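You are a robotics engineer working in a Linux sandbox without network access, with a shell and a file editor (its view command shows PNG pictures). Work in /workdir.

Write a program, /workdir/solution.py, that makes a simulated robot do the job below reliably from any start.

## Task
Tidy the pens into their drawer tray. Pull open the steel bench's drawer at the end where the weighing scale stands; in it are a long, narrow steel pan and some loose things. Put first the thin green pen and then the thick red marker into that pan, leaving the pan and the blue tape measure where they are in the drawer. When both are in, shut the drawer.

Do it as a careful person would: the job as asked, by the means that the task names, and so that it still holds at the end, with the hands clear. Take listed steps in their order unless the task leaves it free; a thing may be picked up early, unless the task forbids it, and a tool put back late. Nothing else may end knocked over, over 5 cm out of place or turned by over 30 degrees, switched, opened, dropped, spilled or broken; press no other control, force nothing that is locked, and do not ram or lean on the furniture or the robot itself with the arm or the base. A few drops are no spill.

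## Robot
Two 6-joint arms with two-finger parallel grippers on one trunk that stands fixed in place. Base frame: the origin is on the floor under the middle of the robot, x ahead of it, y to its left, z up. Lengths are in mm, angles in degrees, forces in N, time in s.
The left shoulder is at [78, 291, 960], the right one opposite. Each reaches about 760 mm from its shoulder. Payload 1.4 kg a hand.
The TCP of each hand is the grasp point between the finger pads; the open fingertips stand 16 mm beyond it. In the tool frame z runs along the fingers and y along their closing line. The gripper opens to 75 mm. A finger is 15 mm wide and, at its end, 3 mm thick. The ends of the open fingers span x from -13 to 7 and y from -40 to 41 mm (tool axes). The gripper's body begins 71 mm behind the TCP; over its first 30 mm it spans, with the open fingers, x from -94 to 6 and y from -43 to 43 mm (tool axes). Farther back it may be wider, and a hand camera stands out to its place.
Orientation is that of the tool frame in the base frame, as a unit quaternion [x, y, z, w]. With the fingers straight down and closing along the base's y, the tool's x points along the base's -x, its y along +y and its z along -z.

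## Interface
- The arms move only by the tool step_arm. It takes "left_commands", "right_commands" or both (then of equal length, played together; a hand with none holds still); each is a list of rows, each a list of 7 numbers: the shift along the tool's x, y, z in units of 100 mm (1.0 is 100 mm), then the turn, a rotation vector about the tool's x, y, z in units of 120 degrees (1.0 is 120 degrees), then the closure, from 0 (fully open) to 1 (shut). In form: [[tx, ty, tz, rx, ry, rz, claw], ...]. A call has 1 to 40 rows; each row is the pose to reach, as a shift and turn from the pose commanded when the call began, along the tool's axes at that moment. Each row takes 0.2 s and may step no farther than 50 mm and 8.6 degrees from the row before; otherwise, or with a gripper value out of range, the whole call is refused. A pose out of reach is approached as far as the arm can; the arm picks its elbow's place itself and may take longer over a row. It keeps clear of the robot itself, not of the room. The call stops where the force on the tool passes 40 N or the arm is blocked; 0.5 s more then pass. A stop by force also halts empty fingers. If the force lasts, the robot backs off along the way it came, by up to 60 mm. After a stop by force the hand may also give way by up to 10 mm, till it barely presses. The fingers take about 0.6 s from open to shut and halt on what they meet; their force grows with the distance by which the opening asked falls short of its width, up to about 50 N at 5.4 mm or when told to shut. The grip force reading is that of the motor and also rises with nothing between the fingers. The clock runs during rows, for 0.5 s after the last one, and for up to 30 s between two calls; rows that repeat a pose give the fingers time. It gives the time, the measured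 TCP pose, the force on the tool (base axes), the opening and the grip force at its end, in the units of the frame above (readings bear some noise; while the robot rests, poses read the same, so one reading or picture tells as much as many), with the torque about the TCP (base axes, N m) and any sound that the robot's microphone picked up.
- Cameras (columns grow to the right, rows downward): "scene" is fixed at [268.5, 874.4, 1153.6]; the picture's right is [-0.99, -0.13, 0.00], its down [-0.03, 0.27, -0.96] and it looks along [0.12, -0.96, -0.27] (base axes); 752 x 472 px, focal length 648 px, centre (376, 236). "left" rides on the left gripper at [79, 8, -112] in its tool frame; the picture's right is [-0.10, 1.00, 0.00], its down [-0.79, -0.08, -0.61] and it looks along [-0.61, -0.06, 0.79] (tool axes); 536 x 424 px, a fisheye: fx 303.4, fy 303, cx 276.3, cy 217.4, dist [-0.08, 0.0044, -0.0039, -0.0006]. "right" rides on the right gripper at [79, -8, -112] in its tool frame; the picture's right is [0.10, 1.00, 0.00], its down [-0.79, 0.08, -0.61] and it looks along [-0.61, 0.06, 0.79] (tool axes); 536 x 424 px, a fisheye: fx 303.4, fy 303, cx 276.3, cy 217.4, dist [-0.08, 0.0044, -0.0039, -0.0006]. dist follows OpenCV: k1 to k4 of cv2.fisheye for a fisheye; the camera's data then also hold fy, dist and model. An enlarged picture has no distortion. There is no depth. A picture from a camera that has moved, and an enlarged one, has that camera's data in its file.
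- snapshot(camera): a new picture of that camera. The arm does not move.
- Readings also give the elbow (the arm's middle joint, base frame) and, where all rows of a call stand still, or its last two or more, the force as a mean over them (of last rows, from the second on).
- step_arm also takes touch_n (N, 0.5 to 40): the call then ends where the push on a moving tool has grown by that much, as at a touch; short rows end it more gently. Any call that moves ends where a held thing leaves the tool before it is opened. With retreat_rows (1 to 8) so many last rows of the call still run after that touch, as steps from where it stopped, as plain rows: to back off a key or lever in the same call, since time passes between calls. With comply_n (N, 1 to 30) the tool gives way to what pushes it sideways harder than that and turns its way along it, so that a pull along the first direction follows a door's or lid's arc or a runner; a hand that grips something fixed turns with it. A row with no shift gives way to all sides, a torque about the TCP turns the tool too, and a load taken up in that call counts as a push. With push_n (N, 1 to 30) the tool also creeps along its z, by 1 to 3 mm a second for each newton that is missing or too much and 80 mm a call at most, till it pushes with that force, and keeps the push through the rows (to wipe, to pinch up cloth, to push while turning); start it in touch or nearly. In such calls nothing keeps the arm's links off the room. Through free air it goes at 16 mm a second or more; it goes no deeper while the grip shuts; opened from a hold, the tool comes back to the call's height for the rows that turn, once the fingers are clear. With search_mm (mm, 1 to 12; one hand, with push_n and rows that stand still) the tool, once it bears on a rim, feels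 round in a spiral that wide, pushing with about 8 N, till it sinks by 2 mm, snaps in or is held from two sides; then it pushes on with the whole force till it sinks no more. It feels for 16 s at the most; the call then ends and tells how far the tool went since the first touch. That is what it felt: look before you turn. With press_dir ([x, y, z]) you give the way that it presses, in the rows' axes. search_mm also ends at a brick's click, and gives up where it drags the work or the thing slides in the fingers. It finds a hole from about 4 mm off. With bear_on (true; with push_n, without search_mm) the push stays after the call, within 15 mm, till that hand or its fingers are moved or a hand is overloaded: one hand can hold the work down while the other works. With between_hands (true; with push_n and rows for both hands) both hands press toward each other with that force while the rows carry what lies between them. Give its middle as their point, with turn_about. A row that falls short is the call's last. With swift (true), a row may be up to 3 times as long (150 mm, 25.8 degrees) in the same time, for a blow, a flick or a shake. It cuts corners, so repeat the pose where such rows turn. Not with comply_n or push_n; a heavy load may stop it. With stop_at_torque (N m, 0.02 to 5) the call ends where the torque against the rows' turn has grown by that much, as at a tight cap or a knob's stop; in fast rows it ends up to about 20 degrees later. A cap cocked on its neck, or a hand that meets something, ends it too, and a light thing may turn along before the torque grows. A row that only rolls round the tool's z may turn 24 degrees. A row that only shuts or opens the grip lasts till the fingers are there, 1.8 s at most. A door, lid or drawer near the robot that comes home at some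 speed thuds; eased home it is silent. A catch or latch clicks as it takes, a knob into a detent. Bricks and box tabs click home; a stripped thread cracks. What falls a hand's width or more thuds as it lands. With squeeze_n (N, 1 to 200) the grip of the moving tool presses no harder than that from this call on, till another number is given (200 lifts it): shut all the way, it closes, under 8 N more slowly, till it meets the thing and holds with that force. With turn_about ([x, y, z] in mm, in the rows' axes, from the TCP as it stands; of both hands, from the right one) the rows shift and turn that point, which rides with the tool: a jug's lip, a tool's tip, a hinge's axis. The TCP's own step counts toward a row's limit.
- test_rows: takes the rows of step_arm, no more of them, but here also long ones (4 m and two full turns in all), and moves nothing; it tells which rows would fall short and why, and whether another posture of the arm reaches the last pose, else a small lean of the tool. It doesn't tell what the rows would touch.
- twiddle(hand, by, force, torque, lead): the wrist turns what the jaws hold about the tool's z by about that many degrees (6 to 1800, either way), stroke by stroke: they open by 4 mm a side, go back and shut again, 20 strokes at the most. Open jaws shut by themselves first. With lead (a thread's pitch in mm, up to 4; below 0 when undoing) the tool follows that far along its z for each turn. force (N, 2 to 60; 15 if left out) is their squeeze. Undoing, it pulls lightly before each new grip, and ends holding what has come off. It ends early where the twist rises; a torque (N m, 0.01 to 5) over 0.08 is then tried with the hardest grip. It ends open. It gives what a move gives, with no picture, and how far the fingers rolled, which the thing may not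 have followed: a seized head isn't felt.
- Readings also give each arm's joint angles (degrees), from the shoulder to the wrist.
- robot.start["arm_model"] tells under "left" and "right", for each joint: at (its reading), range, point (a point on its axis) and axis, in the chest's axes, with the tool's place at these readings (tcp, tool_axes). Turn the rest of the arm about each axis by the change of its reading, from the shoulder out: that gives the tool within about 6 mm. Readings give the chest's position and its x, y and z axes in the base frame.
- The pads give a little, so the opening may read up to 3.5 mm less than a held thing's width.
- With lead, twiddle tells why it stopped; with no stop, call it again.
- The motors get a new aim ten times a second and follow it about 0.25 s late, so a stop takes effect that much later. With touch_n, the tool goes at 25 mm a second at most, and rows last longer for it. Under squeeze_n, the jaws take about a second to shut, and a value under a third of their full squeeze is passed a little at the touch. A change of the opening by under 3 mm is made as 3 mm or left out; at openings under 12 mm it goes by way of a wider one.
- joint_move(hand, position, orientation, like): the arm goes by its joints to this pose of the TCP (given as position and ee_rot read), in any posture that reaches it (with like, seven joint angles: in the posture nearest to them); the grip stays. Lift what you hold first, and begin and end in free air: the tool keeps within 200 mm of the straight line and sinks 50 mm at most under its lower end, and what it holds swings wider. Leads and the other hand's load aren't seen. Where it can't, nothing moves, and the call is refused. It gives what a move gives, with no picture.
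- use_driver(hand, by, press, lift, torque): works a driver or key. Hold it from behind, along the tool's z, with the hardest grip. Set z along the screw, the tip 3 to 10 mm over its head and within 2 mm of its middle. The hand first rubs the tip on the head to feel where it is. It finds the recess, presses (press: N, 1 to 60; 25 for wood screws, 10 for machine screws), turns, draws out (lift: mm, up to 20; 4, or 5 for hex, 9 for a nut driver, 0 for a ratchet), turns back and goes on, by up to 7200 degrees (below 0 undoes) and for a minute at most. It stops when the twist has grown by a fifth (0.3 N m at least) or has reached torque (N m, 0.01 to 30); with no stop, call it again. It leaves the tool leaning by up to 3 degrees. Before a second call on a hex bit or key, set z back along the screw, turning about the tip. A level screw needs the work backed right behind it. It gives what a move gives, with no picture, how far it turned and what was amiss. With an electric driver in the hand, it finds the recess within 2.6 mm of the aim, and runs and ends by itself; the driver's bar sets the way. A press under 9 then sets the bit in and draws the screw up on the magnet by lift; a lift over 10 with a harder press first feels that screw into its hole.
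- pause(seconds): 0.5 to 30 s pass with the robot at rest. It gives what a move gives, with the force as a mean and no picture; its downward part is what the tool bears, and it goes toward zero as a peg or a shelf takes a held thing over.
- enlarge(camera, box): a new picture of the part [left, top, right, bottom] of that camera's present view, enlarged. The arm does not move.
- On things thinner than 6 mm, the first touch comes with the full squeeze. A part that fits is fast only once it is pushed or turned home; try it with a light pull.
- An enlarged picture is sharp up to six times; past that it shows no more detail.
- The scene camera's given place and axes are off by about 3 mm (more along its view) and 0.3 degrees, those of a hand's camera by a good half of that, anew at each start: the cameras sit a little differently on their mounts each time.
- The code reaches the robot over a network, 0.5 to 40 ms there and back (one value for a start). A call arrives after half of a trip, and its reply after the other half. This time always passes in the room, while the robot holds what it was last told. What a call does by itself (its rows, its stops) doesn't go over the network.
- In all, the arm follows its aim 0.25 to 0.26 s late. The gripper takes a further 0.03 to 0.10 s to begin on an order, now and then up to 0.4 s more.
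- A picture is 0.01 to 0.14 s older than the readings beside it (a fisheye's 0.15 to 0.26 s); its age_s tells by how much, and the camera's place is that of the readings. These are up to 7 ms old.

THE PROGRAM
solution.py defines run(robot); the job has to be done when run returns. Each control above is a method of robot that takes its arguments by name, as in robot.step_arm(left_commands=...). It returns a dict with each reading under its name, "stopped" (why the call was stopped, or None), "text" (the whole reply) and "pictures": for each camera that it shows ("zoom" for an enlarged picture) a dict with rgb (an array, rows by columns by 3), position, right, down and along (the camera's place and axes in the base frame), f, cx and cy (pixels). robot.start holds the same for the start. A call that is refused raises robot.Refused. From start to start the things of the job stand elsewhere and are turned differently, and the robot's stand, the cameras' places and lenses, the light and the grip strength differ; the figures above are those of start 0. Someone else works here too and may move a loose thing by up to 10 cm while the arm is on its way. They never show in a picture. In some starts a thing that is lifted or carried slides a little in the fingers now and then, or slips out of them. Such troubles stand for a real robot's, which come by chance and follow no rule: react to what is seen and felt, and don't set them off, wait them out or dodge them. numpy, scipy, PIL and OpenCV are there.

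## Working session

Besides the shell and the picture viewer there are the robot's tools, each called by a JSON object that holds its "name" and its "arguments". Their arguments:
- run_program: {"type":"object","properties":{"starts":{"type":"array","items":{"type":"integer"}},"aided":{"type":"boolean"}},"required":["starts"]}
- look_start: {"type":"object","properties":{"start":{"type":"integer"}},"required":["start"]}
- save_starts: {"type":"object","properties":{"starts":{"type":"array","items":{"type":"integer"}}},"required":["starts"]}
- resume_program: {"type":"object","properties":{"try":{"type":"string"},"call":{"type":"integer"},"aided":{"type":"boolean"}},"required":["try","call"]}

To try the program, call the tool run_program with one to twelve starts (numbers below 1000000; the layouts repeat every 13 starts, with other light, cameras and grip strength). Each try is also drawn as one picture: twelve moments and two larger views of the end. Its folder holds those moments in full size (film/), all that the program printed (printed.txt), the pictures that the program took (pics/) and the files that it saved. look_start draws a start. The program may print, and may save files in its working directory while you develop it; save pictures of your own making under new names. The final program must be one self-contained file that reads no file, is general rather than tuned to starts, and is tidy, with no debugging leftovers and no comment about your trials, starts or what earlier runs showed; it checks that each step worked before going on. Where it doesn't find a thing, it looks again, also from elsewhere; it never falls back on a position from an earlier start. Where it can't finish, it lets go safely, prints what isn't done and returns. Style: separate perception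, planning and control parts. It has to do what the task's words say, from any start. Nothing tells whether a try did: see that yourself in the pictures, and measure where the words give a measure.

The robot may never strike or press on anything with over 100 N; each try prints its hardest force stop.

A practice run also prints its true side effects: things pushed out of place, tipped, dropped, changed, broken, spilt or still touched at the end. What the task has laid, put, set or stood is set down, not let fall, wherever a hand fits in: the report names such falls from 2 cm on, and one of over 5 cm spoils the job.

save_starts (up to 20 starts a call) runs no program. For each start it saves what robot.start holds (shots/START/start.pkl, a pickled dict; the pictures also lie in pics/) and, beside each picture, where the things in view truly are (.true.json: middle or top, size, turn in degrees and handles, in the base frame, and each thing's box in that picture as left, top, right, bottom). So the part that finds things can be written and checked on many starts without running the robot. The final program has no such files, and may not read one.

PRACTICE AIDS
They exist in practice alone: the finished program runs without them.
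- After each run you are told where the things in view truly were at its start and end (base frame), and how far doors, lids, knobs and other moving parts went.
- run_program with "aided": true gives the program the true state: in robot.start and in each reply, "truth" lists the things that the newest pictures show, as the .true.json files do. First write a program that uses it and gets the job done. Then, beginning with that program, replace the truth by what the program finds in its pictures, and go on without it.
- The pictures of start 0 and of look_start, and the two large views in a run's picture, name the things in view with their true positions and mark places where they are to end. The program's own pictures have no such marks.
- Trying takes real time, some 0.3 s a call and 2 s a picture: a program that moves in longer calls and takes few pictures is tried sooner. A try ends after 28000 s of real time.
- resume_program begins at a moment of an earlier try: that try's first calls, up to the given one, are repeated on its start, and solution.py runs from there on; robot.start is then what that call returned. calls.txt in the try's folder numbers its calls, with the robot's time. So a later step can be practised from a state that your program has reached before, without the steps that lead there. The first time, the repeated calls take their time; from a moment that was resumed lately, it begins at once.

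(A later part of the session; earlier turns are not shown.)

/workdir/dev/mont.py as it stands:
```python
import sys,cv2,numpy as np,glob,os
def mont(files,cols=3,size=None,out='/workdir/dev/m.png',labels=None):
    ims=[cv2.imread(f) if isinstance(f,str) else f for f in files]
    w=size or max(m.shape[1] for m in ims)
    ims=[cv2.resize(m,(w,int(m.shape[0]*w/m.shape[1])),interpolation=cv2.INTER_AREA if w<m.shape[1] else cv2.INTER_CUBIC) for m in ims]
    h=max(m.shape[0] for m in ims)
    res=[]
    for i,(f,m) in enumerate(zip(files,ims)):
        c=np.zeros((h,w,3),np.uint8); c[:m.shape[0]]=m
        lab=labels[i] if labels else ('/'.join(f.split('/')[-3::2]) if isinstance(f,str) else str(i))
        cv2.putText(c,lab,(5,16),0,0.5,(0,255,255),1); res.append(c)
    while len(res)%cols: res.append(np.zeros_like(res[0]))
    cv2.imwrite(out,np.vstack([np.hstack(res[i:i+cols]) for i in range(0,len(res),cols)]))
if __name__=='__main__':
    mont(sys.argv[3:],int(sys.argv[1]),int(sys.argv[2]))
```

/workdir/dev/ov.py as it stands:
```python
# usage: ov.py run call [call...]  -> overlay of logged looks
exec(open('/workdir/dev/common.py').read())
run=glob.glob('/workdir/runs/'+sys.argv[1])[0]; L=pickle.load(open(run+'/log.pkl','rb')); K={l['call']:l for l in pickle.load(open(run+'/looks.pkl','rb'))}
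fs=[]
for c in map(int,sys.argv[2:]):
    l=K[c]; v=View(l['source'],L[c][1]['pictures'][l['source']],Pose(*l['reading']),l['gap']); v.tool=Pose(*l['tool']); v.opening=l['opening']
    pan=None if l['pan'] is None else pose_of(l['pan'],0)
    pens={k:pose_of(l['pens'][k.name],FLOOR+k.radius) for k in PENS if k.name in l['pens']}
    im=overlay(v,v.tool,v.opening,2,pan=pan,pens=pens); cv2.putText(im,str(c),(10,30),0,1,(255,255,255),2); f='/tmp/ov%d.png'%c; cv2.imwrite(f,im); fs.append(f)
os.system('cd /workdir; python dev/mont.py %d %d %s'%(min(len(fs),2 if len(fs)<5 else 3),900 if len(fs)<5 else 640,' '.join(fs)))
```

```bash
cd /workdir && cut -c1-200 runs/009_start2/printed.txt | head -135
```

```text
  1   move left t 3 to [-350.  430.  990.] miss [-1.8 -2.3  0.1 -0.1  0.2  0.2] F [-2.2 -2.9 -1. ] gap 74.9
  2   gap right 0 -> 0.0 force 45
  4   move right t 7 to [-147.5  -70.   915. ] miss [ 1.2  0.3  5.7  0.7 -0.5 -0.2] F [ 0.7 -0.5  2.6] gap 0.0
    drawer [666.7 -46.2] true [676.0, -50.0, 790.0]
  6   gap right 44 -> 43.9 force 0
  7   move right t 21 to [-79.5 -40.  861.6] miss [-1.2  1.7  0.5  0.3 -0.5  0.1] F [-4.  -2.8  0.8] gap 43.9
  8 look right sc 29 0.65 0.59 op -0.2 (true 0.0) yaw -0.3 err [ 3.8  3.3 -2.5  5.2  0.2  0.5  0.4 -0.4 -0.1 -0.2  0.4 -0.3] at [-77.8 -40.1 863.8]
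  9   move right t 23 to [-34.9 -40.  821.4] miss [-2.6  0.4 -1.6 -0.5  0.7 -0. ] F [-5.  -2.9  1.5] gap 43.9
 10 look right sc 48 0.75 0.74 op 0.0 (true 0.0) yaw -0.2 err [ 3.7  1.9 -2.5  5.2  0.4  0.5 -0.  -1.3 -1.  -0.   0.5 -0.2] at [-37.6 -43.2 818.6]
 11   move right t 26 to [  2.2 -40.  788. ] miss [ 2.1  0.2  1.   0.2 -0.4 -0.1] F [-6.7 -3.3  1.4] gap 43.9
 12 look right sc 30 0.67 0.54 op 0.1 (true 0.0) yaw -0.2 err [ 2.8  1.2 -4.9  4.8  0.4  0.4  0.4 -1.3 -2.1  0.2 -0.  -0.2] at [  3.9 -40.6 786.9]
 13   move right t 27 to [  2.2 -40.  788. ] miss [ 0.2 -0.9 -1.6 -0.1 -0.3  0.3] F [-4.6 -2.8  1.3] gap 43.9
 14   gap right 0 -> 11.2 force 59
 16   move right t 37 to [-317.2  -40.7  786.4] miss [14.3 -0.3 -0.6  0.5 -0.9 -0. ] F [11.4  0.1 -1.1] gap 11.2
 17   move right t 38 to [-288.6  -40.9  785.8] miss [-12.7  -1.8   0.1  -0.2   0.1  -0.1] F [-0.4 -2.7  0.3] gap 11.2
 18   gap right 44 -> 44.3 force 0
 19 look right sc 42 0.66 0.63 op 303.7 (true 300.0) yaw -0.2 err [ 3.   1.  -4.   5.   0.6  0.4 -0.4 -0.5 -0.5 -0.1  0.4 -0. ] at [ -0.7 -44.5 785.3]
 20   gap right 44 -> 44.3 force 0
 21   move right t 42 to [-19.3 -44.5 802.1] miss [ 1.6  3.3 -2.2  0.4  0.6  0.2] F [ 2.3  1.2 -2.6] gap 44.3
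 22   move right t 44 to [-17.7 -41.3 889.9] miss [-3.3 -3.  -2.9 -0.7  0.3  0.1] F [-0.1 -0.6 -1.8] gap 44.3
 23   gap right 0 -> 0.0 force 41
 24   move right t 48 to [  86.8 -170.   907.5] miss [ 0.2  1.3  4.4  0.5 -0.8 -0.3] F [-5.7 -0.8 -1.7] gap 0.0
 25 look right sc 58 0.89 0.51 op 302.2 (true 300.0) yaw -0.1 err [ 3.6  1.8 -2.7  5.   0.8  0.4  1.   2.4  2.1  0.3 -0.2 -0.2] at [  87.3 -164.2  915.6]
 26   move right t 50 to [  87.  -170.   837.5] miss [-0.3  1.8  3.7  0.8 -0.3 -0.1] F [0.1 0.  0.8] gap 0.0
 27   move right t 52 to [  87.  -170.   837.5] miss [-2.4 -0.5 -3.4 -0.   0.7 -0.1] F [-4.  -1.6  0.7] gap 0.0
 28   move right t 54 to [  12.2 -170.   837.2] miss [ 56.6   1.3  -3.8   0.9 -11.3   0.3] F [13.1 -0.6 -1.6] gap 0.0
 29   move right t 58 to [ -58.2 -170.   836.5] miss [ 65.    1.2  -3.9   0.7 -13.6   0.2] F [11.  -2.4  3.1] gap 0.0
 30   move right t 60 to [ -12.1 -170.   836.5] miss [ 61.1   0.6  -3.7   0.3 -12.8   0.2] F [12.4 -1.6  2.6] gap 0.0
 31   move right t 62 to [   3.9 -170.   836.5] miss [ 61.8   0.9  -3.6   0.2 -12.8   0.2] F [12.9 -2.3  3.1] gap 0.0
 32   move right t 63 to [   3.2 -170.   836.5] miss [ 66.1   1.3  -3.7   0.5 -13.9   0.3] F [14.1 -1.7  2.9] gap 0.0
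 33   move right t 66 to [  90.3 -170.   837.1] miss [-3.  -2.5 -2.2 -0.8  1.   0.5] F [-3.5  0.2  0.6] gap 0.0
 34   move right t 68 to [ 103.  -171.4  903.2] miss [ 0.2  0.5 -7.8 -0.2  0.9 -0.1] F [ 0.3  0.5 -3.5] gap 0.0
 35 look right sc 38 0.86 0.00 op 386.4 (true 380.0) yaw -0.1 err [ 3.5  2.3 -2.9  5.   0.7  0.4 -0.2  2.7  0.8  0.  -0.2 -0.1] at [ 100.6 -170.   893.8]
 36   gap right 75 -> 74.5 force 0
 37   move right t 74 to [ 151. -130.  978.] miss [ 0.1 -0.1  7.5  0.1 -1.7  0.6] F [-7.1 -1.3 -2.8] gap 74.5
 38 look right sc 58 0.74 0.38 op 381.9 (true 380.0) yaw -0.1 err [ 3.8  2.5 -3.2  5.   0.8  0.4 -0.   2.   0.1  0.3  0.1 -0. ] at [ 147.8 -130.2  984.6]
      pan 12 0.50 [279.4 -84.1  95.7] true [281. -82. -84.]
 39   gap right 0 -> 0.0 force 46
 40   move right t 79 to [ 162.7 -149.7  973. ] miss [ 5.2  2.8 -1.8  0.3 -1.  -0.7] F [-3.9 -0.4 -1.7] gap 0.0
 41 look right sc 70 0.77 0.34 op 382.5 (true 380.0) yaw -0.1 err [ 3.9  2.8 -2.8  5.   0.7  0.5 -0.   2.4  1.1 -0.1 -0.1  0.1] at [ 168.3 -145.9  972.5]
      pan 22 0.46 [279.7 -82.8  95.7] true [281. -82. -84.]
Setback: a move was refused (row 13 steps farther than a row can; nothing moved)
 42   gap right 75 -> 74.9 force 0
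 43   move right t 84 to [ 151. -130.  978.] miss [ 3.1 -0.   1.4  0.1 -1.   0.5] F [ 0.1 -0.2  0.7] gap 74.9
 44 look right sc 63 0.82 0.21 op 381.6 (true 380.0) yaw -0.1 err [ 4.   3.  -2.9  5.   0.6  0.5  0.6  3.   0.6 -0.  -0.3  0. ] at [ 154.2 -129.   978.8]
      pan 13 0.53 [279.2 -82.3  96.3] true [281. -82. -84.]
 45   gap right 0 -> 0.0 force 45
 46   move right t 89 to [ 162.7 -149.7  968. ] miss [-5.8 -1.4 -0.9 -0.4  1.2 -0.2] F [-9.  -1.8 -2.9] gap 0.0
 47 look right sc 71 0.78 0.39 op 383.2 (true 380.0) yaw -0.1 err [ 3.9  3.2 -2.5  5.   0.7  0.5  0.3  1.8  1.5  0.  -0.   0.1] at [ 158.  -152.1  968.5]
      pan 22 0.53 [280.2 -82.2  95.8] true [281. -82. -84.]
Setback: a move was refused (row 13 steps farther than a row can; nothing moved)
 48   gap right 75 -> 74.9 force 0
 49   move right t 94 to [ 151. -130.  978.] miss [-2.8 -1.4  0.4 -0.2  0.4  0.1] F [-5.6 -1.4 -2.6] gap 74.9
 50 look right sc 71 0.82 0.50 op 379.5 (true 380.0) yaw -0.1 err [ 4.4  3.2 -2.7  5.   0.7  0.5  1.9  2.3  0.9  0.1 -0.2  0.1] at [ 147.4 -130.9  977.5]
      pan 11 0.40 [279.7 -81.8  96.2] true [281. -82. -84.]
 51   gap right 0 -> 0.0 force 45
 52   move right t 99 to [ 162.7 -149.7  973. ] miss [-2.2  0.2  0.4  0.1 -0.1 -0.6] F [-8.5 -1.2 -2.9] gap 0.0
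 53 look right sc 71 0.78 0.34 op 381.0 (true 380.0) yaw -0.1 err [ 4.3  3.3 -2.6  5.   0.7  0.5  1.3  1.6  0.8  0.  -0.2  0.1] at [ 161.1 -150.   973.5]
      pan 21 0.49 [279.9 -81.9  95.9] true [281. -82. -84.]
Setback: a move was refused (row 13 steps farther than a row can; nothing moved)
 54   gap right 75 -> 74.9 force 0
 55   move right t 105 to [ 151. -130.  978.] miss [ 6.7 -0.1 -0.   0.6 -1.   0.5] F [-7.4 -0.8 -4.2] gap 74.9
 56 look right sc 54 0.84 0.22 op 379.0 (true 380.0) yaw -0.2 err [ 4.5  3.3 -2.8  5.   0.7  0.5  1.7  2.3  0.3  0.1 -0.5  0.1] at [ 156.9 -129.4  977.3]
      pan 13 0.50 [279.7 -82.5  96.2] true [281. -82. -84.]
 57   gap right 0 -> 0.0 force 45
 58   move right t 110 to [ 162.7 -149.7  968. ] miss [-3.7 -0.1  1.6 -0.2  0.2 -0.1] F [-4.6 -1.1 -1.8] gap 0.0
 59 look right sc 70 0.75 0.37 op 380.4 (true 380.0) yaw -0.1 err [ 4.4  3.3 -2.8  4.9  0.7  0.5  1.   0.8 -0.2  0.2 -0.2  0.1] at [ 159.5 -151.3  969.1]
      pan 22 0.50 [279.5 -82.6  96.1] true [281. -82. -84.]
Setback: a move was refused (row 13 steps farther than a row can; nothing moved)
   ! 60 None [('right hand out of reach, approached as far as the arm can', "row 1 (row 1: the arm can't take that pose from this posture; short by 0.0 mm and 4.0 degrees)")]
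 60   gap right 75 -> 74.9 force 0
 61   move right t 116 to [ 151. -130.  973.] miss [-13.6  -5.8  -3.3  -0.3  -0.1   0.4] F [-3.6 -0.7 -2.1] gap 74.9
 62 look right sc 63 0.73 0.36 op 378.8 (true 380.0) yaw -0.1 err [ 4.4  3.4 -2.8  4.9  0.7  0.5  0.4  2.   0.5  0.  -0.5 -0.1] at [ 135.4 -134.4  970.4]
      pan 15 0.64 [280.9 -82.1  96.1] true [281. -82. -84.]
 63   gap right 0 -> 0.0 force 41
 64   move right t 120 to [ 162.7 -149.7  968. ] miss [-0.7  1.2 -0.3  0.  -0.6 -0.2] F [-7.5 -1.6 -3.1] gap 0.0
 65 look right sc 67 0.75 0.36 op 381.1 (true 380.0) yaw -0.1 err [ 4.3  3.4 -2.6  4.9  0.7  0.5 -0.4  0.3  0.7 -0.   0.1  0.1] at [ 162.9 -150.2  968.1]
      pan 24 0.58 [280.7 -82.4  95.8] true [281. -82. -84.]
      green pen 0.92 seen 1.00 [176.5 163.8 138.9] true [178. 166. 139.]
      red marker 0.68 seen 1.00 [ 75.9  48.5 -86.7] true [ 75.  45. -86.]
      green pen 0.87 seen 1.00 [173.9 162.9 138.3] true [178. 166. 139.]
      red marker 0.65 seen 1.00 [ 73.9  48.7 -85.9] true [ 75.  45. -86.]
    plan right green pen pen [173.9 162.9 138.3] along -17 z [ 19. -24. -95.] gap 32 margins [62.5 20.8 46.5 14.1]
 66   gap right 32 -> 32.0 force 0
 67   move right t 131 to [182.4 124.1 848.9] miss [ 0.6 -1.9  2.2  0.1  0.  -0.3] F [-2.3 -1.8  0.4] gap 32.0
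 68 look right sc 24 0.71 0.00 op 384.0 (true 380.0) yaw 0.0 err [ 4.4  4.  -2.8  5.   0.5  0.4  2.8 -0.6 -2.4 -0.6 -0.5 -0.5] at [190.1 121.5 847.9]
      green pen 0.97 seen 1.00 [182.2 166.8 138.2] true [178. 166. 139.]
 69   move right t 133 to [191.9 145.7 781.9] miss [ 0.9 -1.5  1.6 -0.  -0.1  0.1] F [-2.3 -3.2  1.2] gap 32.0
 70 look right sc 22 0.84 0.00 op 391.5 (true 380.0) yaw 0.1 err [ 4.5  4.1 -2.8  5.   0.5  0.4 10.1 -1.5 -1.2 -1.9 -0.5 -0.7] at [207.9 143.3 784.8]
      green pen 0.95 seen 1.00 [193.6 168.8 137.8] true [178. 166. 139.]
 71   move right t 135 to [203.3 149.7 773.9] miss [-0.8 -0.4 -3.  -0.2  0.4 -0.1] F [-1.9 -1.6  1.6] gap 32.0
 72   move right t 137 to [203.3 149.7 773.9] miss [-0.   0.1 -0.8 -0.3  0.3 -0.1] F [-8.3 -8.5  0.5] gap 32.0
 73   move right t 138 to [203.6 155.  749.9] miss [-0.7 -0.3  7.1  0.1  0.  -0.1] F [-3.2 -4.5  1.8] gap 32.0
 74   move right t 140 to [202.9 154.7 751.9] miss [0.  0.  4.6 0.  0.  0. ] F [-5.4 -5.9  4.1] gap 32.0
 75   gap right 0 -> 8.6 force 36
 76   move right t 145 to [202.  130.  848.9] miss [ -6.4  -1.9 -25.4  -1.6   1.6  -0.2] F [ 0.5  0.6 -1. ] gap 8.6
    plan right green pen pen [299.1 -74.1  94.4] along -17 z [ 19. -24. -95.] gap 21 margins [23.7 28.1 41.3 30.9]
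 77   move right t 149 to [ 281.4 -107.9  851.5] miss [ 4.1  1.9 13.5  0.9 -1.3  0.6] F [-5.1 -1.  -0.7] gap 8.6
 78 look right sc 22 0.74 0.00 op 390.8 (true 380.0) yaw 0.1 err [ 4.   4.2 -2.4  5.   0.5  0.5 -4.9 -0.4  1.7 -0.   0.1 -0.9] at [ 268.2 -104.8  868.2]
      pan 14 0.00 [284.9 -85.4  94.6] true [281. -82. -84.]
      red marker 0.59 seen 1.00 [ 80.5  59.6 -88.3] true [ 75.  45. -86.]
    plan right green pen pen [299.9 -74.   94.7] along -17 z [ 19. -24. -95.] gap 21 margins [23.  27.7 41.3 25.9]
 79   move right t 152 to [ 279.5 -108.1  851.5] miss [-3.2 -1.1 -2.   0.   0.5 -0.6] F [-6.1 -2.  -0.2] gap 8.6
 80 look right sc 22 0.82 0.00 op 392.4 (true 380.0) yaw 0.2 err [ 3.4  4.1 -2.4  4.9  0.5  0.4 -8.4 -2.3  1.7  0.  -0.4 -1.1] at [ 273.3 -111.4  849.6]
      pan 10 0.24 [284.7 -82.4  94.6] true [281. -82. -84.]
      red marker 0.45 seen 0.72 [ 80.6  55.9 -88.2] true [ 75.  45. -86.]
 81   move right t 156 to [292.6 -95.8 784.5] miss [ 0.6 -2.3  1.4  0.4  0.  -0. ] F [-6.5 -2.7  0.8] gap 8.6
 82   move right t 157 to [292.6 -95.8 784.5] miss [ 0.6  1.4 -0.2  0.1 -0.1  0.3] F [-6.1 -3.1  1.2] gap 8.6
 83   move right t 159 to [298.1 -90.7 754.5] miss [ 3.1 -0.4  6.   0.3 -0.3 -0.4] F [-5.6 -2.6  2.8] gap 8.6
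 84   move right t 160 to [301.2 -91.1 755.5] miss [ 0.1  0.1  4.6 -0.1  0.1  0. ] F [-7.9 -3.2  3. ] gap 8.6
 85   gap right 21 -> 20.9 force 1
 86   move right t 164 to [ 279.5 -108.1  851.5] miss [ -5.8   3.4 -21.8  -0.8   1.9   0.1] F [ 0.   0.5 -1.1] gap 20.9
 87 look right sc 18 0.74 0.00 op 393.0 (true 380.0) yaw 0.2 err [ 3.3  4.1 -2.5  4.9  0.4  0.4 -8.9 -2.  -0.2 -0.1 -0.3 -1.1] at [ 273.5 -104.5  827.7]
      green pen 0.82 seen 1.00 [301.3 -76.7  95. ] true [300. -78.  95.]
      red marker 0.42 seen 0.61 [ 83.   52.1 -89.8] true [ 75.  45. -86.]
    plan right red marker pen [ 83.   52.1 -89.8] along 9 z [-35. -37. -86.] gap 28 margins [ 4.7  9.7 25.7 15.7]
 88   gap right 28 -> 27.7 force 0
 89   move right t 171 to [108.1  24.5 851.1] miss [ 3.3 -2.6  9.5  0.1 -1.4 -0. ] F [-6.  -3.5 -0.6] gap 27.7
 90 look right sc 32 0.79 0.00 op 387.4 (true 380.0) yaw 0.3 err [ 3.1  4.1 -3.2  4.8  0.5  0.3 -2.7  0.  -4.   0.6 -0.4 -0.8] at [112.3  24.1 856.1]
      red marker 0.84 seen 1.00 [ 76.2  51.7 -87.3] true [ 75.  45. -86.]
 91   move right t 174 to [ 87.5  37.6 784.1] miss [ 0.9  1.2  3.7  0.3 -0.2  0. ] F [-0.6 -0.8  1.2] gap 27.7
 92 look right sc 17 0.64 0.00 op 388.1 (true 380.0) yaw 0.3 err [ 3.1  4.1 -3.2  4.8  0.5  0.3 -1.8 -0.3 -3.1  0.3 -0.3 -0.7] at [ 90.   38.5 788.7]
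      red marker 0.79 seen 1.00 [ 76.7  53.  -87.6] true [ 75.  45. -86.]
 93   move right t 176 to [ 86.4  40.4 776.1] miss [-1.8 -0.3 -1.3 -0.   0.2  0.1] F [-2.2 -1.   1.6] gap 27.7
 94   move right t 177 to [ 86.4  40.4 776.1] miss [-0.6 -0.1 -1.4 -0.   0.2  0.1] F [-4.4 -3.1  1.5] gap 27.7
 95   move right t 179 to [ 82.2  44.4 752.1] miss [ 2.9  1.3  3.   0.3 -0.2  0. ] F [-0.5 -0.8  2.2] gap 27.7
 96   gap right 0 -> 15.8 force 24
 97   move right t 183 to [102.1  25.6 851.1] miss [ -4.5   1.1 -10.3  -0.2   1.2   0.3] F [-1.6  0.6 -1.1] gap 15.8
    plan right red marker pen [270.  -81.5 -83. ] along 9 z [-35. -37. -86.] gap 28 margins [13.  15.4 30.8 16.4]
 98   move right t 187 to [ 267.  -120.4  856.9] miss [-1.5 -1.2  9.5 -0.5 -0.5 -0.4] F [-6.2 -1.  -0.4] gap 15.8
 99 look right sc 24 0.70 0.00 op 386.4 (true 380.0) yaw 0.4 err [ 2.9  4.1 -3.1  4.8  0.5  0.3 -4.  -1.1  0.8  0.2 -0.   0.4] at [ 261.  -122.6  870.4]
      pan 12 0.06 [280.7 -77.8  96.1] true [281. -82. -84.]
      green pen 0.93 seen 1.00 [300.9 -75.3  95.6] true [300. -78.  95.]
100   move right t 191 to [269.2 -98.7 789.9] miss [ 4.6 -2.1  4.4  0.2 -0.6  0.3] F [-1.8 -0.3  1.6] gap 15.8
101   move right t 192 to [269.2 -98.7 789.9] miss [ 0.5  0.4 -2.9  0.2  0.1 -0.3] F [ 0.8  0.2 -0.1] gap 15.8
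```

View /workdir/runs/009_start2/film.png

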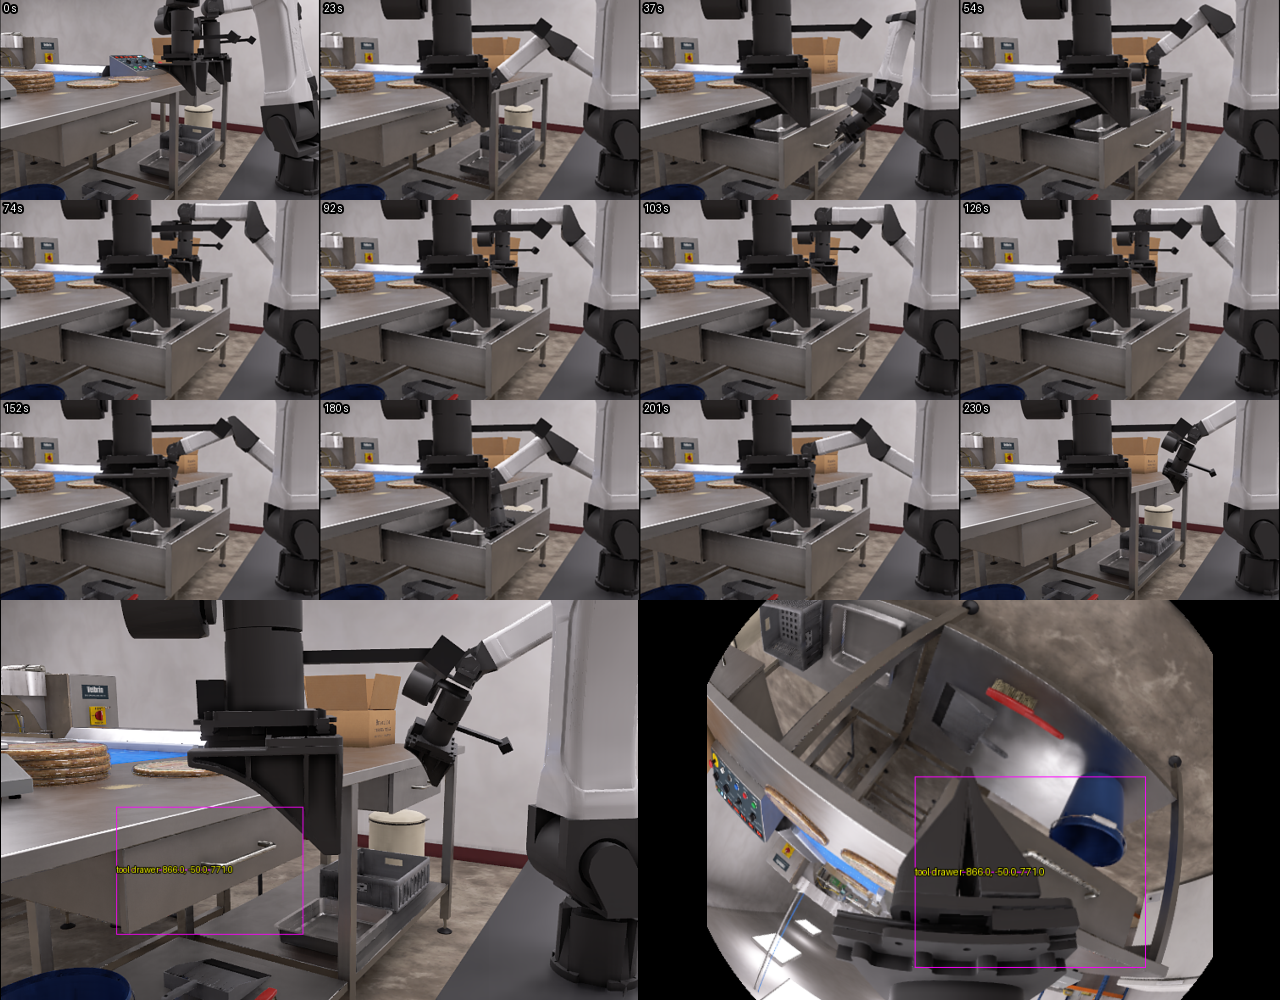

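```bash
cd /workdir && python dev/ov.py 009_start2 65 68 70 78 92 99
```

```text
(no output)
```

View /workdir/dev/m.png

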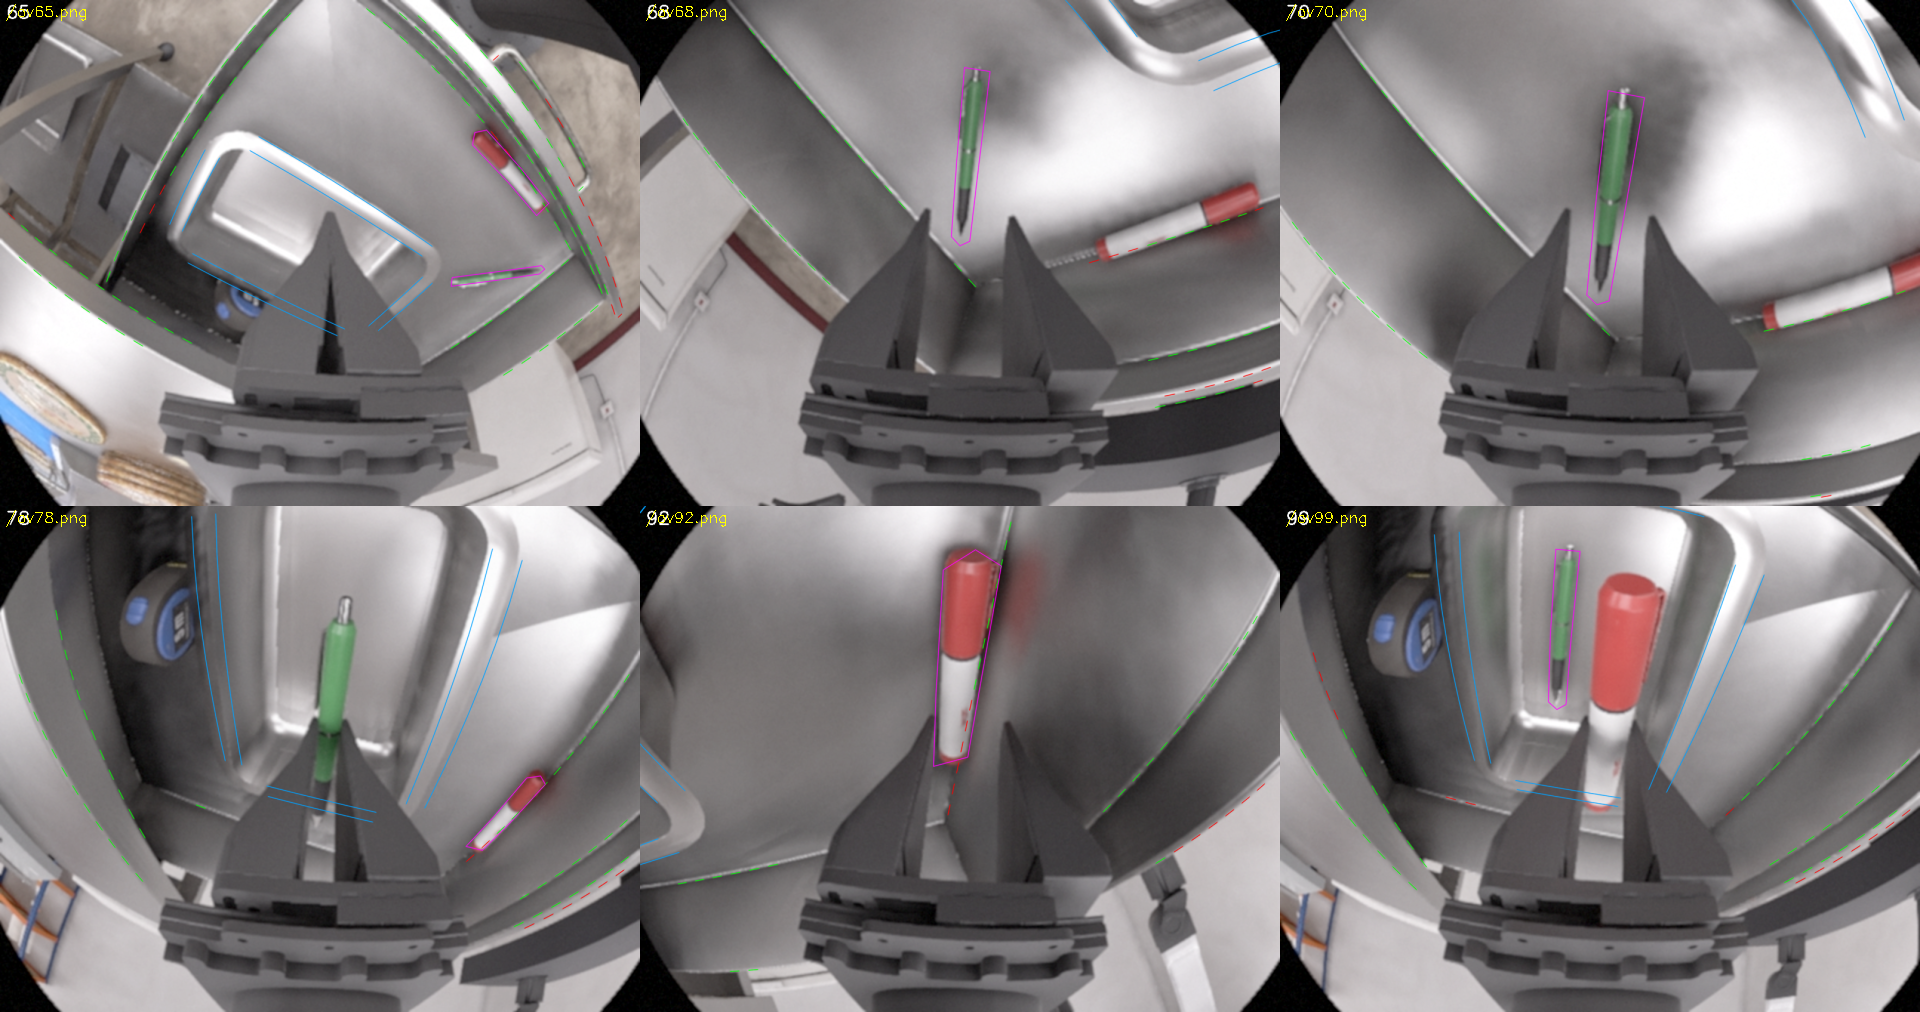

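```bash
cd /workdir && for s in 1 3; do grep -v "  gap \|  move " runs/009_start$s/printed.txt | cut -c1-170; echo; done; sed -n 20,40p runs/009_start1/printed.txt | cut -c1-170
```

```text
    drawer [627.2 -55.7] true [626.0, -50.0, 790.0]
  8 look right sc 30 0.68 0.67 op -0.4 (true 0.0) yaw 0.2 err [ 1.1  0.8 -2.9  1.  -1.9  0.6 -0.8 -0.4  0.5 -0.1  0.6 -0.3] at [-82.2 -46.1 860.3]
 10 look right sc 36 0.69 0.65 op -0.3 (true 0.0) yaw 0.2 err [ 0.8  0.6 -3.5  0.9 -1.9  0.6 -1.3 -0.7 -0.3 -0.1  0.5 -0.2] at [-36.  -41.7 825. ]
 12 look right sc 33 0.69 0.61 op -0.5 (true 0.0) yaw 0.1 err [ 0.7  0.6 -4.5  0.8 -1.9  0.6 -0.7  0.  -1.7  0.1  0.3 -0. ] at [  6.3 -36.3 785.6]
 19 look right sc 39 0.63 0.59 op 270.5 (true 268.3) yaw 0.2 err [ 0.7  0.6 -4.   0.8 -1.9  0.5 -0.7  0.4  0.6 -0.   0.1  0.2] at [  5.4 -32.6 784.8]
 25 look right sc 58 0.89 0.54 op 270.2 (true 268.3) yaw 0.1 err [ 0.7  0.7 -3.2  1.  -2.   0.7 -1.3 -0.4  1.3 -0.3  0.1  0.2] at [  87.6 -168.6  915.9]
 35 look right sc 36 0.80 0.00 op 383.2 (true 380.0) yaw 0.0 err [ 0.6  0.7 -3.6  1.  -2.2  0.8 -1.3 -0.5 -0.1 -0.4  0.1  0.2] at [ 105.  -172.6  895. ]
 38 look right sc 64 0.84 0.39 op 379.6 (true 380.0) yaw -0.1 err [ 0.9  0.8 -3.8  0.9 -2.3  0.8  2.6 -0.2  0.8 -0.4 -0.3  0.2] at [ 153.1 -126.6  983.4]
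      pan 25 0.65 [211.4 -61.2 107.9] true [212. -61. -72.]
 41 look right sc 70 0.77 0.37 op 381.3 (true 380.0) yaw -0.1 err [ 0.9  0.8 -3.4  1.  -2.4  0.8  1.7  0.2  1.  -0.3  0.1  0.3] at [ 162.7 -150.5  981.5]
      pan 48 0.70 [211.4 -61.5 108. ] true [212. -61. -72.]
      green pen 0.63 seen 1.00 [273.6 220.5 -21.2] true [274. 221. -14.] unsure
      red marker 0.52 seen 1.00 [ 97.6 176.5 -86.8] true [ 98. 171. -86.] unsure
      green pen 0.45 seen 1.00 [272.3 219.  -22.9] true [274. 221. -14.] unsure
      red marker 0.41 seen 0.61 [107.   83.5  99.3] true [ 98. 171. -86.] unsure
 45 look left sc 65 0.85 0.25 op 378.7 (true 380.0) yaw -0.1 err [ 0.4 -1.2  1.5  0.1 -1.4 -1.   0.1 -0.2  0.2 -0.1  0.1  0.1] at [150.2 126.  958. ]
      pan 62 0.70 [211.4 -61.5 107.9] true [212. -61. -72.]
      green pen 0.43 seen 0.57 [273.5 222.8 -15. ] true [274. 221. -14.] unsure
      red marker 0.96 seen 1.00 [ 98.7 172.7 -85.9] true [ 98. 171. -86.]
 48 look left sc 73 0.82 0.38 op 381.4 (true 380.0) yaw -0.1 err [ 0.5 -1.3  1.7  0.3 -1.5 -1.   0.5  0.2  0.1 -0.   0.2  0.1] at [165.5 151.1 938.5]
      pan 73 0.70 [211.5 -61.5 107.9] true [212. -61. -72.]
      green pen 0.95 seen 1.00 [275.1 223.2 -14.1] true [274. 221. -14.]
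      red marker 0.69 seen 0.73 [ 98.9 171.6 -86.5] true [ 98. 171. -86.]
    plan left green pen pen [275.1 223.2 -14.1] along 27 z [ 21.  30. -93.] gap 25 margins [11.6  6.3 13.7 16. ]
 51 look left sc 20 0.71 0.00 op 382.5 (true 380.0) yaw -0.1 err [-1.1 -1.   0.4  0.1 -1.5 -1.  -1.1 -0.  -1.9  0.1 -0.2 -0.3] at [268.7 184.8 853.6]
      green pen 0.96 seen 1.00 [276.6 223.5 -14.3] true [274. 221. -14.]
 53 look left sc 20 0.86 0.00 op 383.2 (true 380.0) yaw -0.1 err [-1.8 -0.8 -0.1  0.  -1.5 -1.  -1.5  0.9 -2.2 -0.1 -0.1 -0.2] at [293.8 208.1 778.1]
      green pen 0.94 seen 1.00 [275.8 224.  -14.5] true [274. 221. -14.]
    plan left green pen pen [229.4 -36.6 -80.1] along 27 z [ 21.  30. -93.] gap 21 margins [23.7 18.5 19.1 12.8]
 60 look left sc 28 0.74 0.00 op 384.4 (true 380.0) yaw -0.2 err [-2.1 -1.3 -1.1  0.2 -1.3 -0.9 -0.8  0.2 -2.5  0.5 -0.3  0.1] at [215.9 -54.2 873.5]
      pan 16 0.00 [210.4 -60.3 108.3] true [212. -61. -72.]
      red marker 0.00 seen 0.00 [ 98.9 171.6 -86.6] true [ 98. 171. -86.]
 67 look left sc 23 0.83 0.00 op 385.4 (true 380.0) yaw -0.1 err [-2.7 -0.8 -1.9  0.1 -1.3 -1.  -1.3  0.9 -4.8  0.1 -0.2  0.1] at [210.4 -48.  838.2]
      green pen 0.60 seen 1.00 [230.8 -39.  -80.3] true [231. -36. -80.]
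      red marker 0.00 seen 0.00 [ 98.9 171.6 -86.6] true [ 98. 171. -86.] unsure
    plan right red marker pen [ 98.9 171.6 -86.5] along 18 z [-35. -23. -91.] gap 37 margins [16.9 12.8 21.9 17.3]
 72 look right sc 38 0.79 0.00 op 380.8 (true 380.0) yaw -0.3 err [ 1.3  1.4 -4.1  1.  -2.5  1.  -3.1 -0.1 -2.7 -0.3 -0.1 -0.1] at [121.3 113.8 846.5]
      red marker 0.78 seen 1.00 [ 98.5 178.3 -86.8] true [ 98. 171. -86.]
 74 look right sc 24 0.73 0.00 op 379.9 (true 380.0) yaw -0.3 err [ 1.1  1.4 -4.2  1.  -2.6  1.  -2.3 -0.7 -2.6 -0.5 -0.2 -0.1] at [108.5 147.7 783.7]
      red marker 0.70 seen 0.94 [ 98.5 179.1 -86.9] true [ 98. 171. -86.]
    plan right red marker pen [196.5 -55.8 -79.3] along 18 z [-35. -23. -91.] gap 28 margins [17.4 21.5 38.6 19.6]
 81 look right sc 35 0.74 0.00 op 379.7 (true 380.0) yaw -0.3 err [ 0.9  1.5 -4.2  1.  -2.6  1.  -2.6 -0.1 -0.4 -0.2 -0.1  0.3] at [206.  -70.9 868.6]
      pan 26 0.20 [210.9 -60.9 107.8] true [212. -61. -72.]
      green pen 0.95 seen 1.00 [232.3 -33.8 -80.4] true [231. -36. -80.]
 87 look right sc 31 0.77 0.00 op 378.3 (true 380.0) yaw -0.3 err [ 0.8  1.5 -4.5  1.  -2.6  1.  -2.1 -0.1 -1.9 -0.2 -0.3  0.1] at [199.5 -76.3 841.5]
      green pen 0.95 seen 1.00 [230.9 -32.8 -80.7] true [231. -36. -80.]
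      red marker 0.82 seen 1.00 [191.1 -58.5 -80.9] true [193. -65. -80.]
 90 look right sc 43 0.79 0.75 op 379.1 (true 380.0) yaw -0.3 err [ 0.8  1.5 -4.7  1.  -2.6  1.   0.2 -0.3 -2.2 -0.2 -0.3 -0. ] at [  6.8 -72.  911. ]
102 look right sc 41 0.87 0.68 op 4.4 (true -0.0) yaw -0.3 err [ 0.3  1.6 -4.8  0.9 -2.7  1.  -3.4  0.9 -0.6  0.  -0.1 -0.1] at [-56.7 -71.2 845.5]
Done.

    drawer [622.7 -51. ] true [626.0, -50.0, 790.0]
  8 look right sc 33 0.69 0.69 op -0.2 (true 0.0) yaw -0.1 err [-1.4  0.7 -1.6 -0.6 -0.1  0.1 -2.3 -0.   0.9  0.   0.3  0.3] at [-86.  -37.8 865.2]
 10 look right sc 45 0.76 0.74 op -0.2 (true 0.0) yaw -0.1 err [-1.9  0.9 -1.7 -0.6 -0.2  0.2 -2.5 -0.1  0.5  0.   0.3  0.2] at [-40.1 -43.9 817.8]
 12 look right sc 31 0.69 0.48 op 0.2 (true 0.0) yaw 0.0 err [-2.9 -0.3 -4.5 -1.3 -0.2 -0.2 -1.9 -1.4 -0.9  0.1 -0.2  0.1] at [  5.  -42.  789.4]
 19 look right sc 44 0.67 0.74 op 263.1 (true 261.2) yaw 0.2 err [-3.   0.7 -3.9 -1.2 -0.1 -0.4 -1.4  1.2  0.7 -0.2  0.2  0.3] at [  1.7 -37.3 785.4]
 25 look right sc 55 0.88 0.36 op 263.8 (true 261.2) yaw 0.2 err [-3.1  1.5 -2.4 -0.9 -0.2 -0.  -1.8  1.   1.9 -0.3 -0.1 -0.3] at [  84.6 -167.5  916.9]
 33 look right sc 38 0.84 0.00 op 384.7 (true 380.0) yaw 0.1 err [-3.2  2.2 -3.2 -0.8 -0.5  0.2 -1.7  1.5 -1.7 -0.8  0.3 -0.2] at [ 108.9 -167.8  892.9]
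 36 look right sc 72 0.84 0.38 op 382.0 (true 380.0) yaw 0.2 err [-3.1  2.2 -3.2 -0.9 -0.4  0.1  0.4  1.9  0.7  0.2 -0.3  0.2] at [ 150.8 -128.2  973.3]
      pan 20 0.63 [ 238.6 -115.9  151.2] true [ 238. -116.  -29.]
 39 look right sc 73 0.79 0.36 op 384.5 (true 380.0) yaw 0.2 err [-3.2  2.3 -2.6 -0.8 -0.4  0.1 -0.6  0.   1.8  0.2 -0.1 -0.1] at [ 163.2 -153.1  973.6]
      pan 36 0.63 [ 237.9 -116.1  151.2] true [ 238. -116.  -29.]
      green pen 0.94 seen 1.00 [219.5  74.7 157.2] true [221.  77. 157.]
      red marker 0.86 seen 1.00 [129.8 185.5 168.8] true [132. 188. 169.]
      green pen 0.92 seen 1.00 [219.5  73.9 157.2] true [221.  77. 157.]
      red marker 0.83 seen 1.00 [129.6 184.6 168.7] true [132. 188. 169.]
    plan right green pen pen [219.5  73.9 157.2] along 3 z [-18. -10. -98.] gap 33 margins [49.  28.7 66.  19. ]
 42 look right sc 24 0.78 0.00 op 384.7 (true 380.0) yaw 0.2 err [-3.3  2.1 -3.3 -0.9 -0.4  0.1  0.2 -2.  -2.5  0.  -0.1  0. ] at [198.8  67.7 844.9]
      green pen 0.98 seen 1.00 [222.5  76.2 157.4] true [221.  77. 157.]
 44 look right sc 16 0.82 0.00 op 384.5 (true 380.0) yaw 0.2 err [-3.3  2.1 -3.5 -0.9 -0.4  0.  -0.1 -0.9 -3.  -0.1  0.   0.3] at [212.5  78.7 780.9]
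      green pen 0.95 seen 1.00 [223.   76.5 158. ] true [221.  77. 157.]
    plan right green pen pen [ 246.4 -100.8  151. ] along 3 z [-18. -10. -98.] gap 21 margins [24.5 28.7 40.3 44.9]
 51 look right sc 15 0.74 0.00 op 384.2 (true 380.0) yaw 0.2 err [-3.5  1.8 -3.7 -1.  -0.3 -0.1 -0.8 -2.  -1.2  0.3 -0.4  0.5] at [ 231.8 -103.2  857.4]
      pan 17 0.00 [ 242.7 -119.9  151.9] true [ 238. -116.  -29.]
      red marker 0.00 seen 0.00 [129.5 184.6 168.7] true [132. 188. 169.]
 57 look right sc 15 0.76 0.00 op 384.6 (true 380.0) yaw 0.2 err [-3.7  1.8 -3.8 -1.1 -0.4 -0.2 -0.9 -1.9 -1.2  0.2 -0.7  0.5] at [ 231.1 -105.8  839.1]
      green pen 0.87 seen 0.93 [ 248.7 -103.3  149.8] true [246. -99. 150.]
      red marker 0.00 seen 0.00 [129.5 184.6 168.7] true [132. 188. 169.] unsure
    plan right red marker pen [129.6 184.6 168.7] along -14 z [ 31. -47. -83.] gap 44 margins [39.3  9.4 12.2 10.5]
 60 look right sc 29 0.86 0.00 op 382.0 (true 380.0) yaw 0.2 err [-3.5  1.6 -4.2 -1.1 -0.4 -0.1  0.2 -1.2 -1.9 -0.   0.1 -0. ] at [167.6 116.6 860.6]
      red marker 0.95 seen 1.00 [130.1 186.5 168.7] true [132. 188. 169.]
 62 look right sc 27 0.85 0.00 op 380.8 (true 380.0) yaw 0.2 err [-3.5  1.7 -4.6 -1.1 -0.4 -0.1  0.1 -1.2 -3.7 -0.1 -0.1 -0.1] at [145.6 160.  782.2]
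      red marker 0.96 seen 1.00 [130.2 187.4 168.7] true [132. 188. 169.]
   ! 67 stopped in row 11 (right hand): the held thing left the tool; the commanded pose is now the measured one []
Setback: the right arm stopped (stopped in row 11 (right hand): the held thing left the tool; the commanded pose is now the measured one)
 72 look right sc 67 0.87 0.33 op 379.8 (true 380.0) yaw 0.2 err [-3.3  1.7 -4.5 -1.1 -0.4 -0.1  1.6  1.1  1.3  0.4 -0.5  0. ] at [ 153.6 -126.2  966.2]
      pan 24 0.73 [ 238.3 -117.2  151.4] true [ 238. -116.  -29.]
      green pen 0.88 seen 1.00 [ 247.6 -101.6  149.9] true [246. -99. 150.]
      red marker 0.90 seen 1.00 [185.8 121.6 150.7] true [188. 124. 151.]
    plan right red marker pen [185.8 121.6 150.7] along -12 z [  8. -17. -98.] gap 43 margins [76.7 29.1 60.6 13. ]
 76 look right sc 31 0.86 0.00 op 379.2 (true 380.0) yaw 0.2 err [-3.1  1.5 -4.8 -1.  -0.5 -0.1  0.3 -2.4 -2.8 -0.6  0.  -0. ] at [196.4 106.8 854. ]
      red marker 0.93 seen 1.00 [185.7 124.7 151.6] true [188. 124. 151.]
 78 look right sc 22 0.89 0.00 op 379.4 (true 380.0) yaw 0.2 err [-3.1  1.5 -5.  -1.  -0.5 -0.   0.4 -3.1 -3.8 -0.6 -0.2 -0.2] at [196.2 117.  781.9]
      red marker 0.94 seen 1.00 [185.1 125.8 151.3] true [188. 124. 151.]
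    plan right red marker pen [ 225.2 -130.5  -29.5] along -12 z [  8. -17. -98.] gap 28 margins [16.8 20.8 39.8 17.3]
 86 look right sc 18 0.80 0.00 op 379.2 (true 380.0) yaw 0.2 err [-3.1  1.4 -5.3 -1.1 -0.5  0.   0.7 -0.4 -2.  -0.  -0.3 -0.2] at [ 214.  -114.5  855.7]
      pan 13 0.47 [ 242.8 -122.1  151.2] true [ 238. -116.  -29.]
      green pen 0.68 seen 0.82 [ 244.8 -103.7  149.2] true [246. -99. 150.]
 93 look right sc 19 0.89 0.00 op 379.8 (true 380.0) yaw 0.2 err [-3.2  1.3 -5.3 -1.1 -0.5  0.   0.7 -1.5 -1.7 -0.1 -0.6 -0.3] at [ 216.9 -131.4  836.6]
      green pen 0.80 seen 0.87 [ 244.4 -102.9  149.4] true [246. -99. 150.]
      red marker 0.91 seen 1.00 [ 227.1 -139.   -30. ] true [ 226. -137.  -30.]
 96 look right sc 41 0.79 0.64 op 379.4 (true 380.0) yaw 0.2 err [-3.3  1.3 -5.5 -1.1 -0.5  0.1 -1.3 -0.7 -1.4 -0.3 -0.2 -0.2] at [  1.  -68.9 911.1]
107 look right sc 39 0.89 0.77 op 4.8 (true -0.0) yaw 0.2 err [-3.8  1.4 -5.2 -1.2 -0.6 -0.  -3.  -1.4  2.6 -0.3 -0.   0.2] at [-56.  -72.4 847.4]
Done.

 22   move right t 42 to [-17.4 -38.9 895.3] miss [-3.8 -3.3 -3.8 -0.5  0.5 -0.1] F [ 1.3 -0.1 -1.7] gap 44.3
 23   gap right 0 -> 0.0 force 38
 24   move right t 46 to [  88.2 -170.   907.5] miss [ 1.   2.3  6.8  0.2 -1.2 -0.4] F [-3.7 -0.4 -0.7] gap 0.0
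 25 look right sc 58 0.89 0.54 op 270.2 (true 268.3) yaw 0.1 err [ 0.7  0.7 -3.2  1.  -2.   0.7 -1.3 -0.4  1.3 -0.3  0.1  0.2] at [  87.6 -168.6  915.9]
 26   move right t 49 to [  87.2 -170.   837.5] miss [ 1.2  1.3  3.7  0.  -0.4 -0. ] F [0.1 0.6 1.4] gap 0.0
 27   move right t 50 to [  87.2 -170.   837.5] miss [-1.1  0.1 -0.7 -0.1  0.   0. ] F [0.3 0.8 0.9] gap 0.0
 28   move right t 53 to [ -18.2 -170.   836.8] miss [ 66.4   1.3  -5.    1.3 -14.    0.4] F [12.3  0.7 -0.7] gap 0.0
 29   move right t 58 to [ -82.9 -170.   836.5] miss [ 63.9   2.1  -4.6   1.2 -13.7   0.6] F [12.4 -0.8  0.4] gap 0.0
 30   move right t 59 to [   0.9 -170.   836.5] miss [ 64.4   2.5  -4.8   1.4 -13.8   0.5] F [12.2 -2.4  1.3] gap 0.0
 31   move right t 60 to [   0.3 -170.   836.5] miss [ 63.1   2.6  -4.7   1.2 -13.6   0.7] F [12.1 -2.9  1.9] gap 0.0
 32   move right t 62 to [   1.7 -170.   836.5] miss [ 67.1   2.8  -4.8   1.5 -14.5   0.5] F [14.3 -4.5  1.1] gap 0.0
 33   move right t 64 to [  91.8 -170.   836.8] miss [-1.4 -1.1 -2.4  0.1  0.9  0.2] F [-1.5 -0.7 -0.2] gap 0.0
 34   move right t 66 to [ 112.5 -171.2  900.7] miss [-4.3 -1.  -4.1  0.1  1.  -0.2] F [-1.   0.4 -2.8] gap 0.0
 35 look right sc 36 0.80 0.00 op 383.2 (true 380.0) yaw 0.0 err [ 0.6  0.7 -3.6  1.  -2.2  0.8 -1.3 -0.5 -0.1 -0.4  0.1  0.2] at [ 105.  -172.6  895. ]
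 36   gap right 75 -> 75.0 force 0
 37   move right t 72 to [ 151. -130.  983.] miss [-0.1  3.2 -0.2  0.1 -0.7  0.8] F [-1.3 -0.1 -1.3] gap 75.0
 38 look right sc 64 0.84 0.39 op 379.6 (true 380.0) yaw -0.1 err [ 0.9  0.8 -3.8  0.9 -2.3  0.8  2.6 -0.2  0.8 -0.4 -0.3  0.2] at [ 153.1 -126.6  983.4]
      pan 25 0.65 [211.4 -61.2 107.9] true [212. -61. -72.]
 39   gap right 0 -> 0.0 force 33
 40   move right t 77 to [ 162.7 -149.7  978. ] miss [-0.5 -1.4  2.8 -0.2 -0.1 -0.4] F [-5.6 -1.9 -2.9] gap 0.0
 41 look right sc 70 0.77 0.37 op 381.3 (true 380.0) yaw -0.1 err [ 0.9  0.8 -3.4  1.  -2.4  0.8  1.7  0.2  1.  -0.3  0.1  0.3] at [ 162.7 -150.5  981.5]
```

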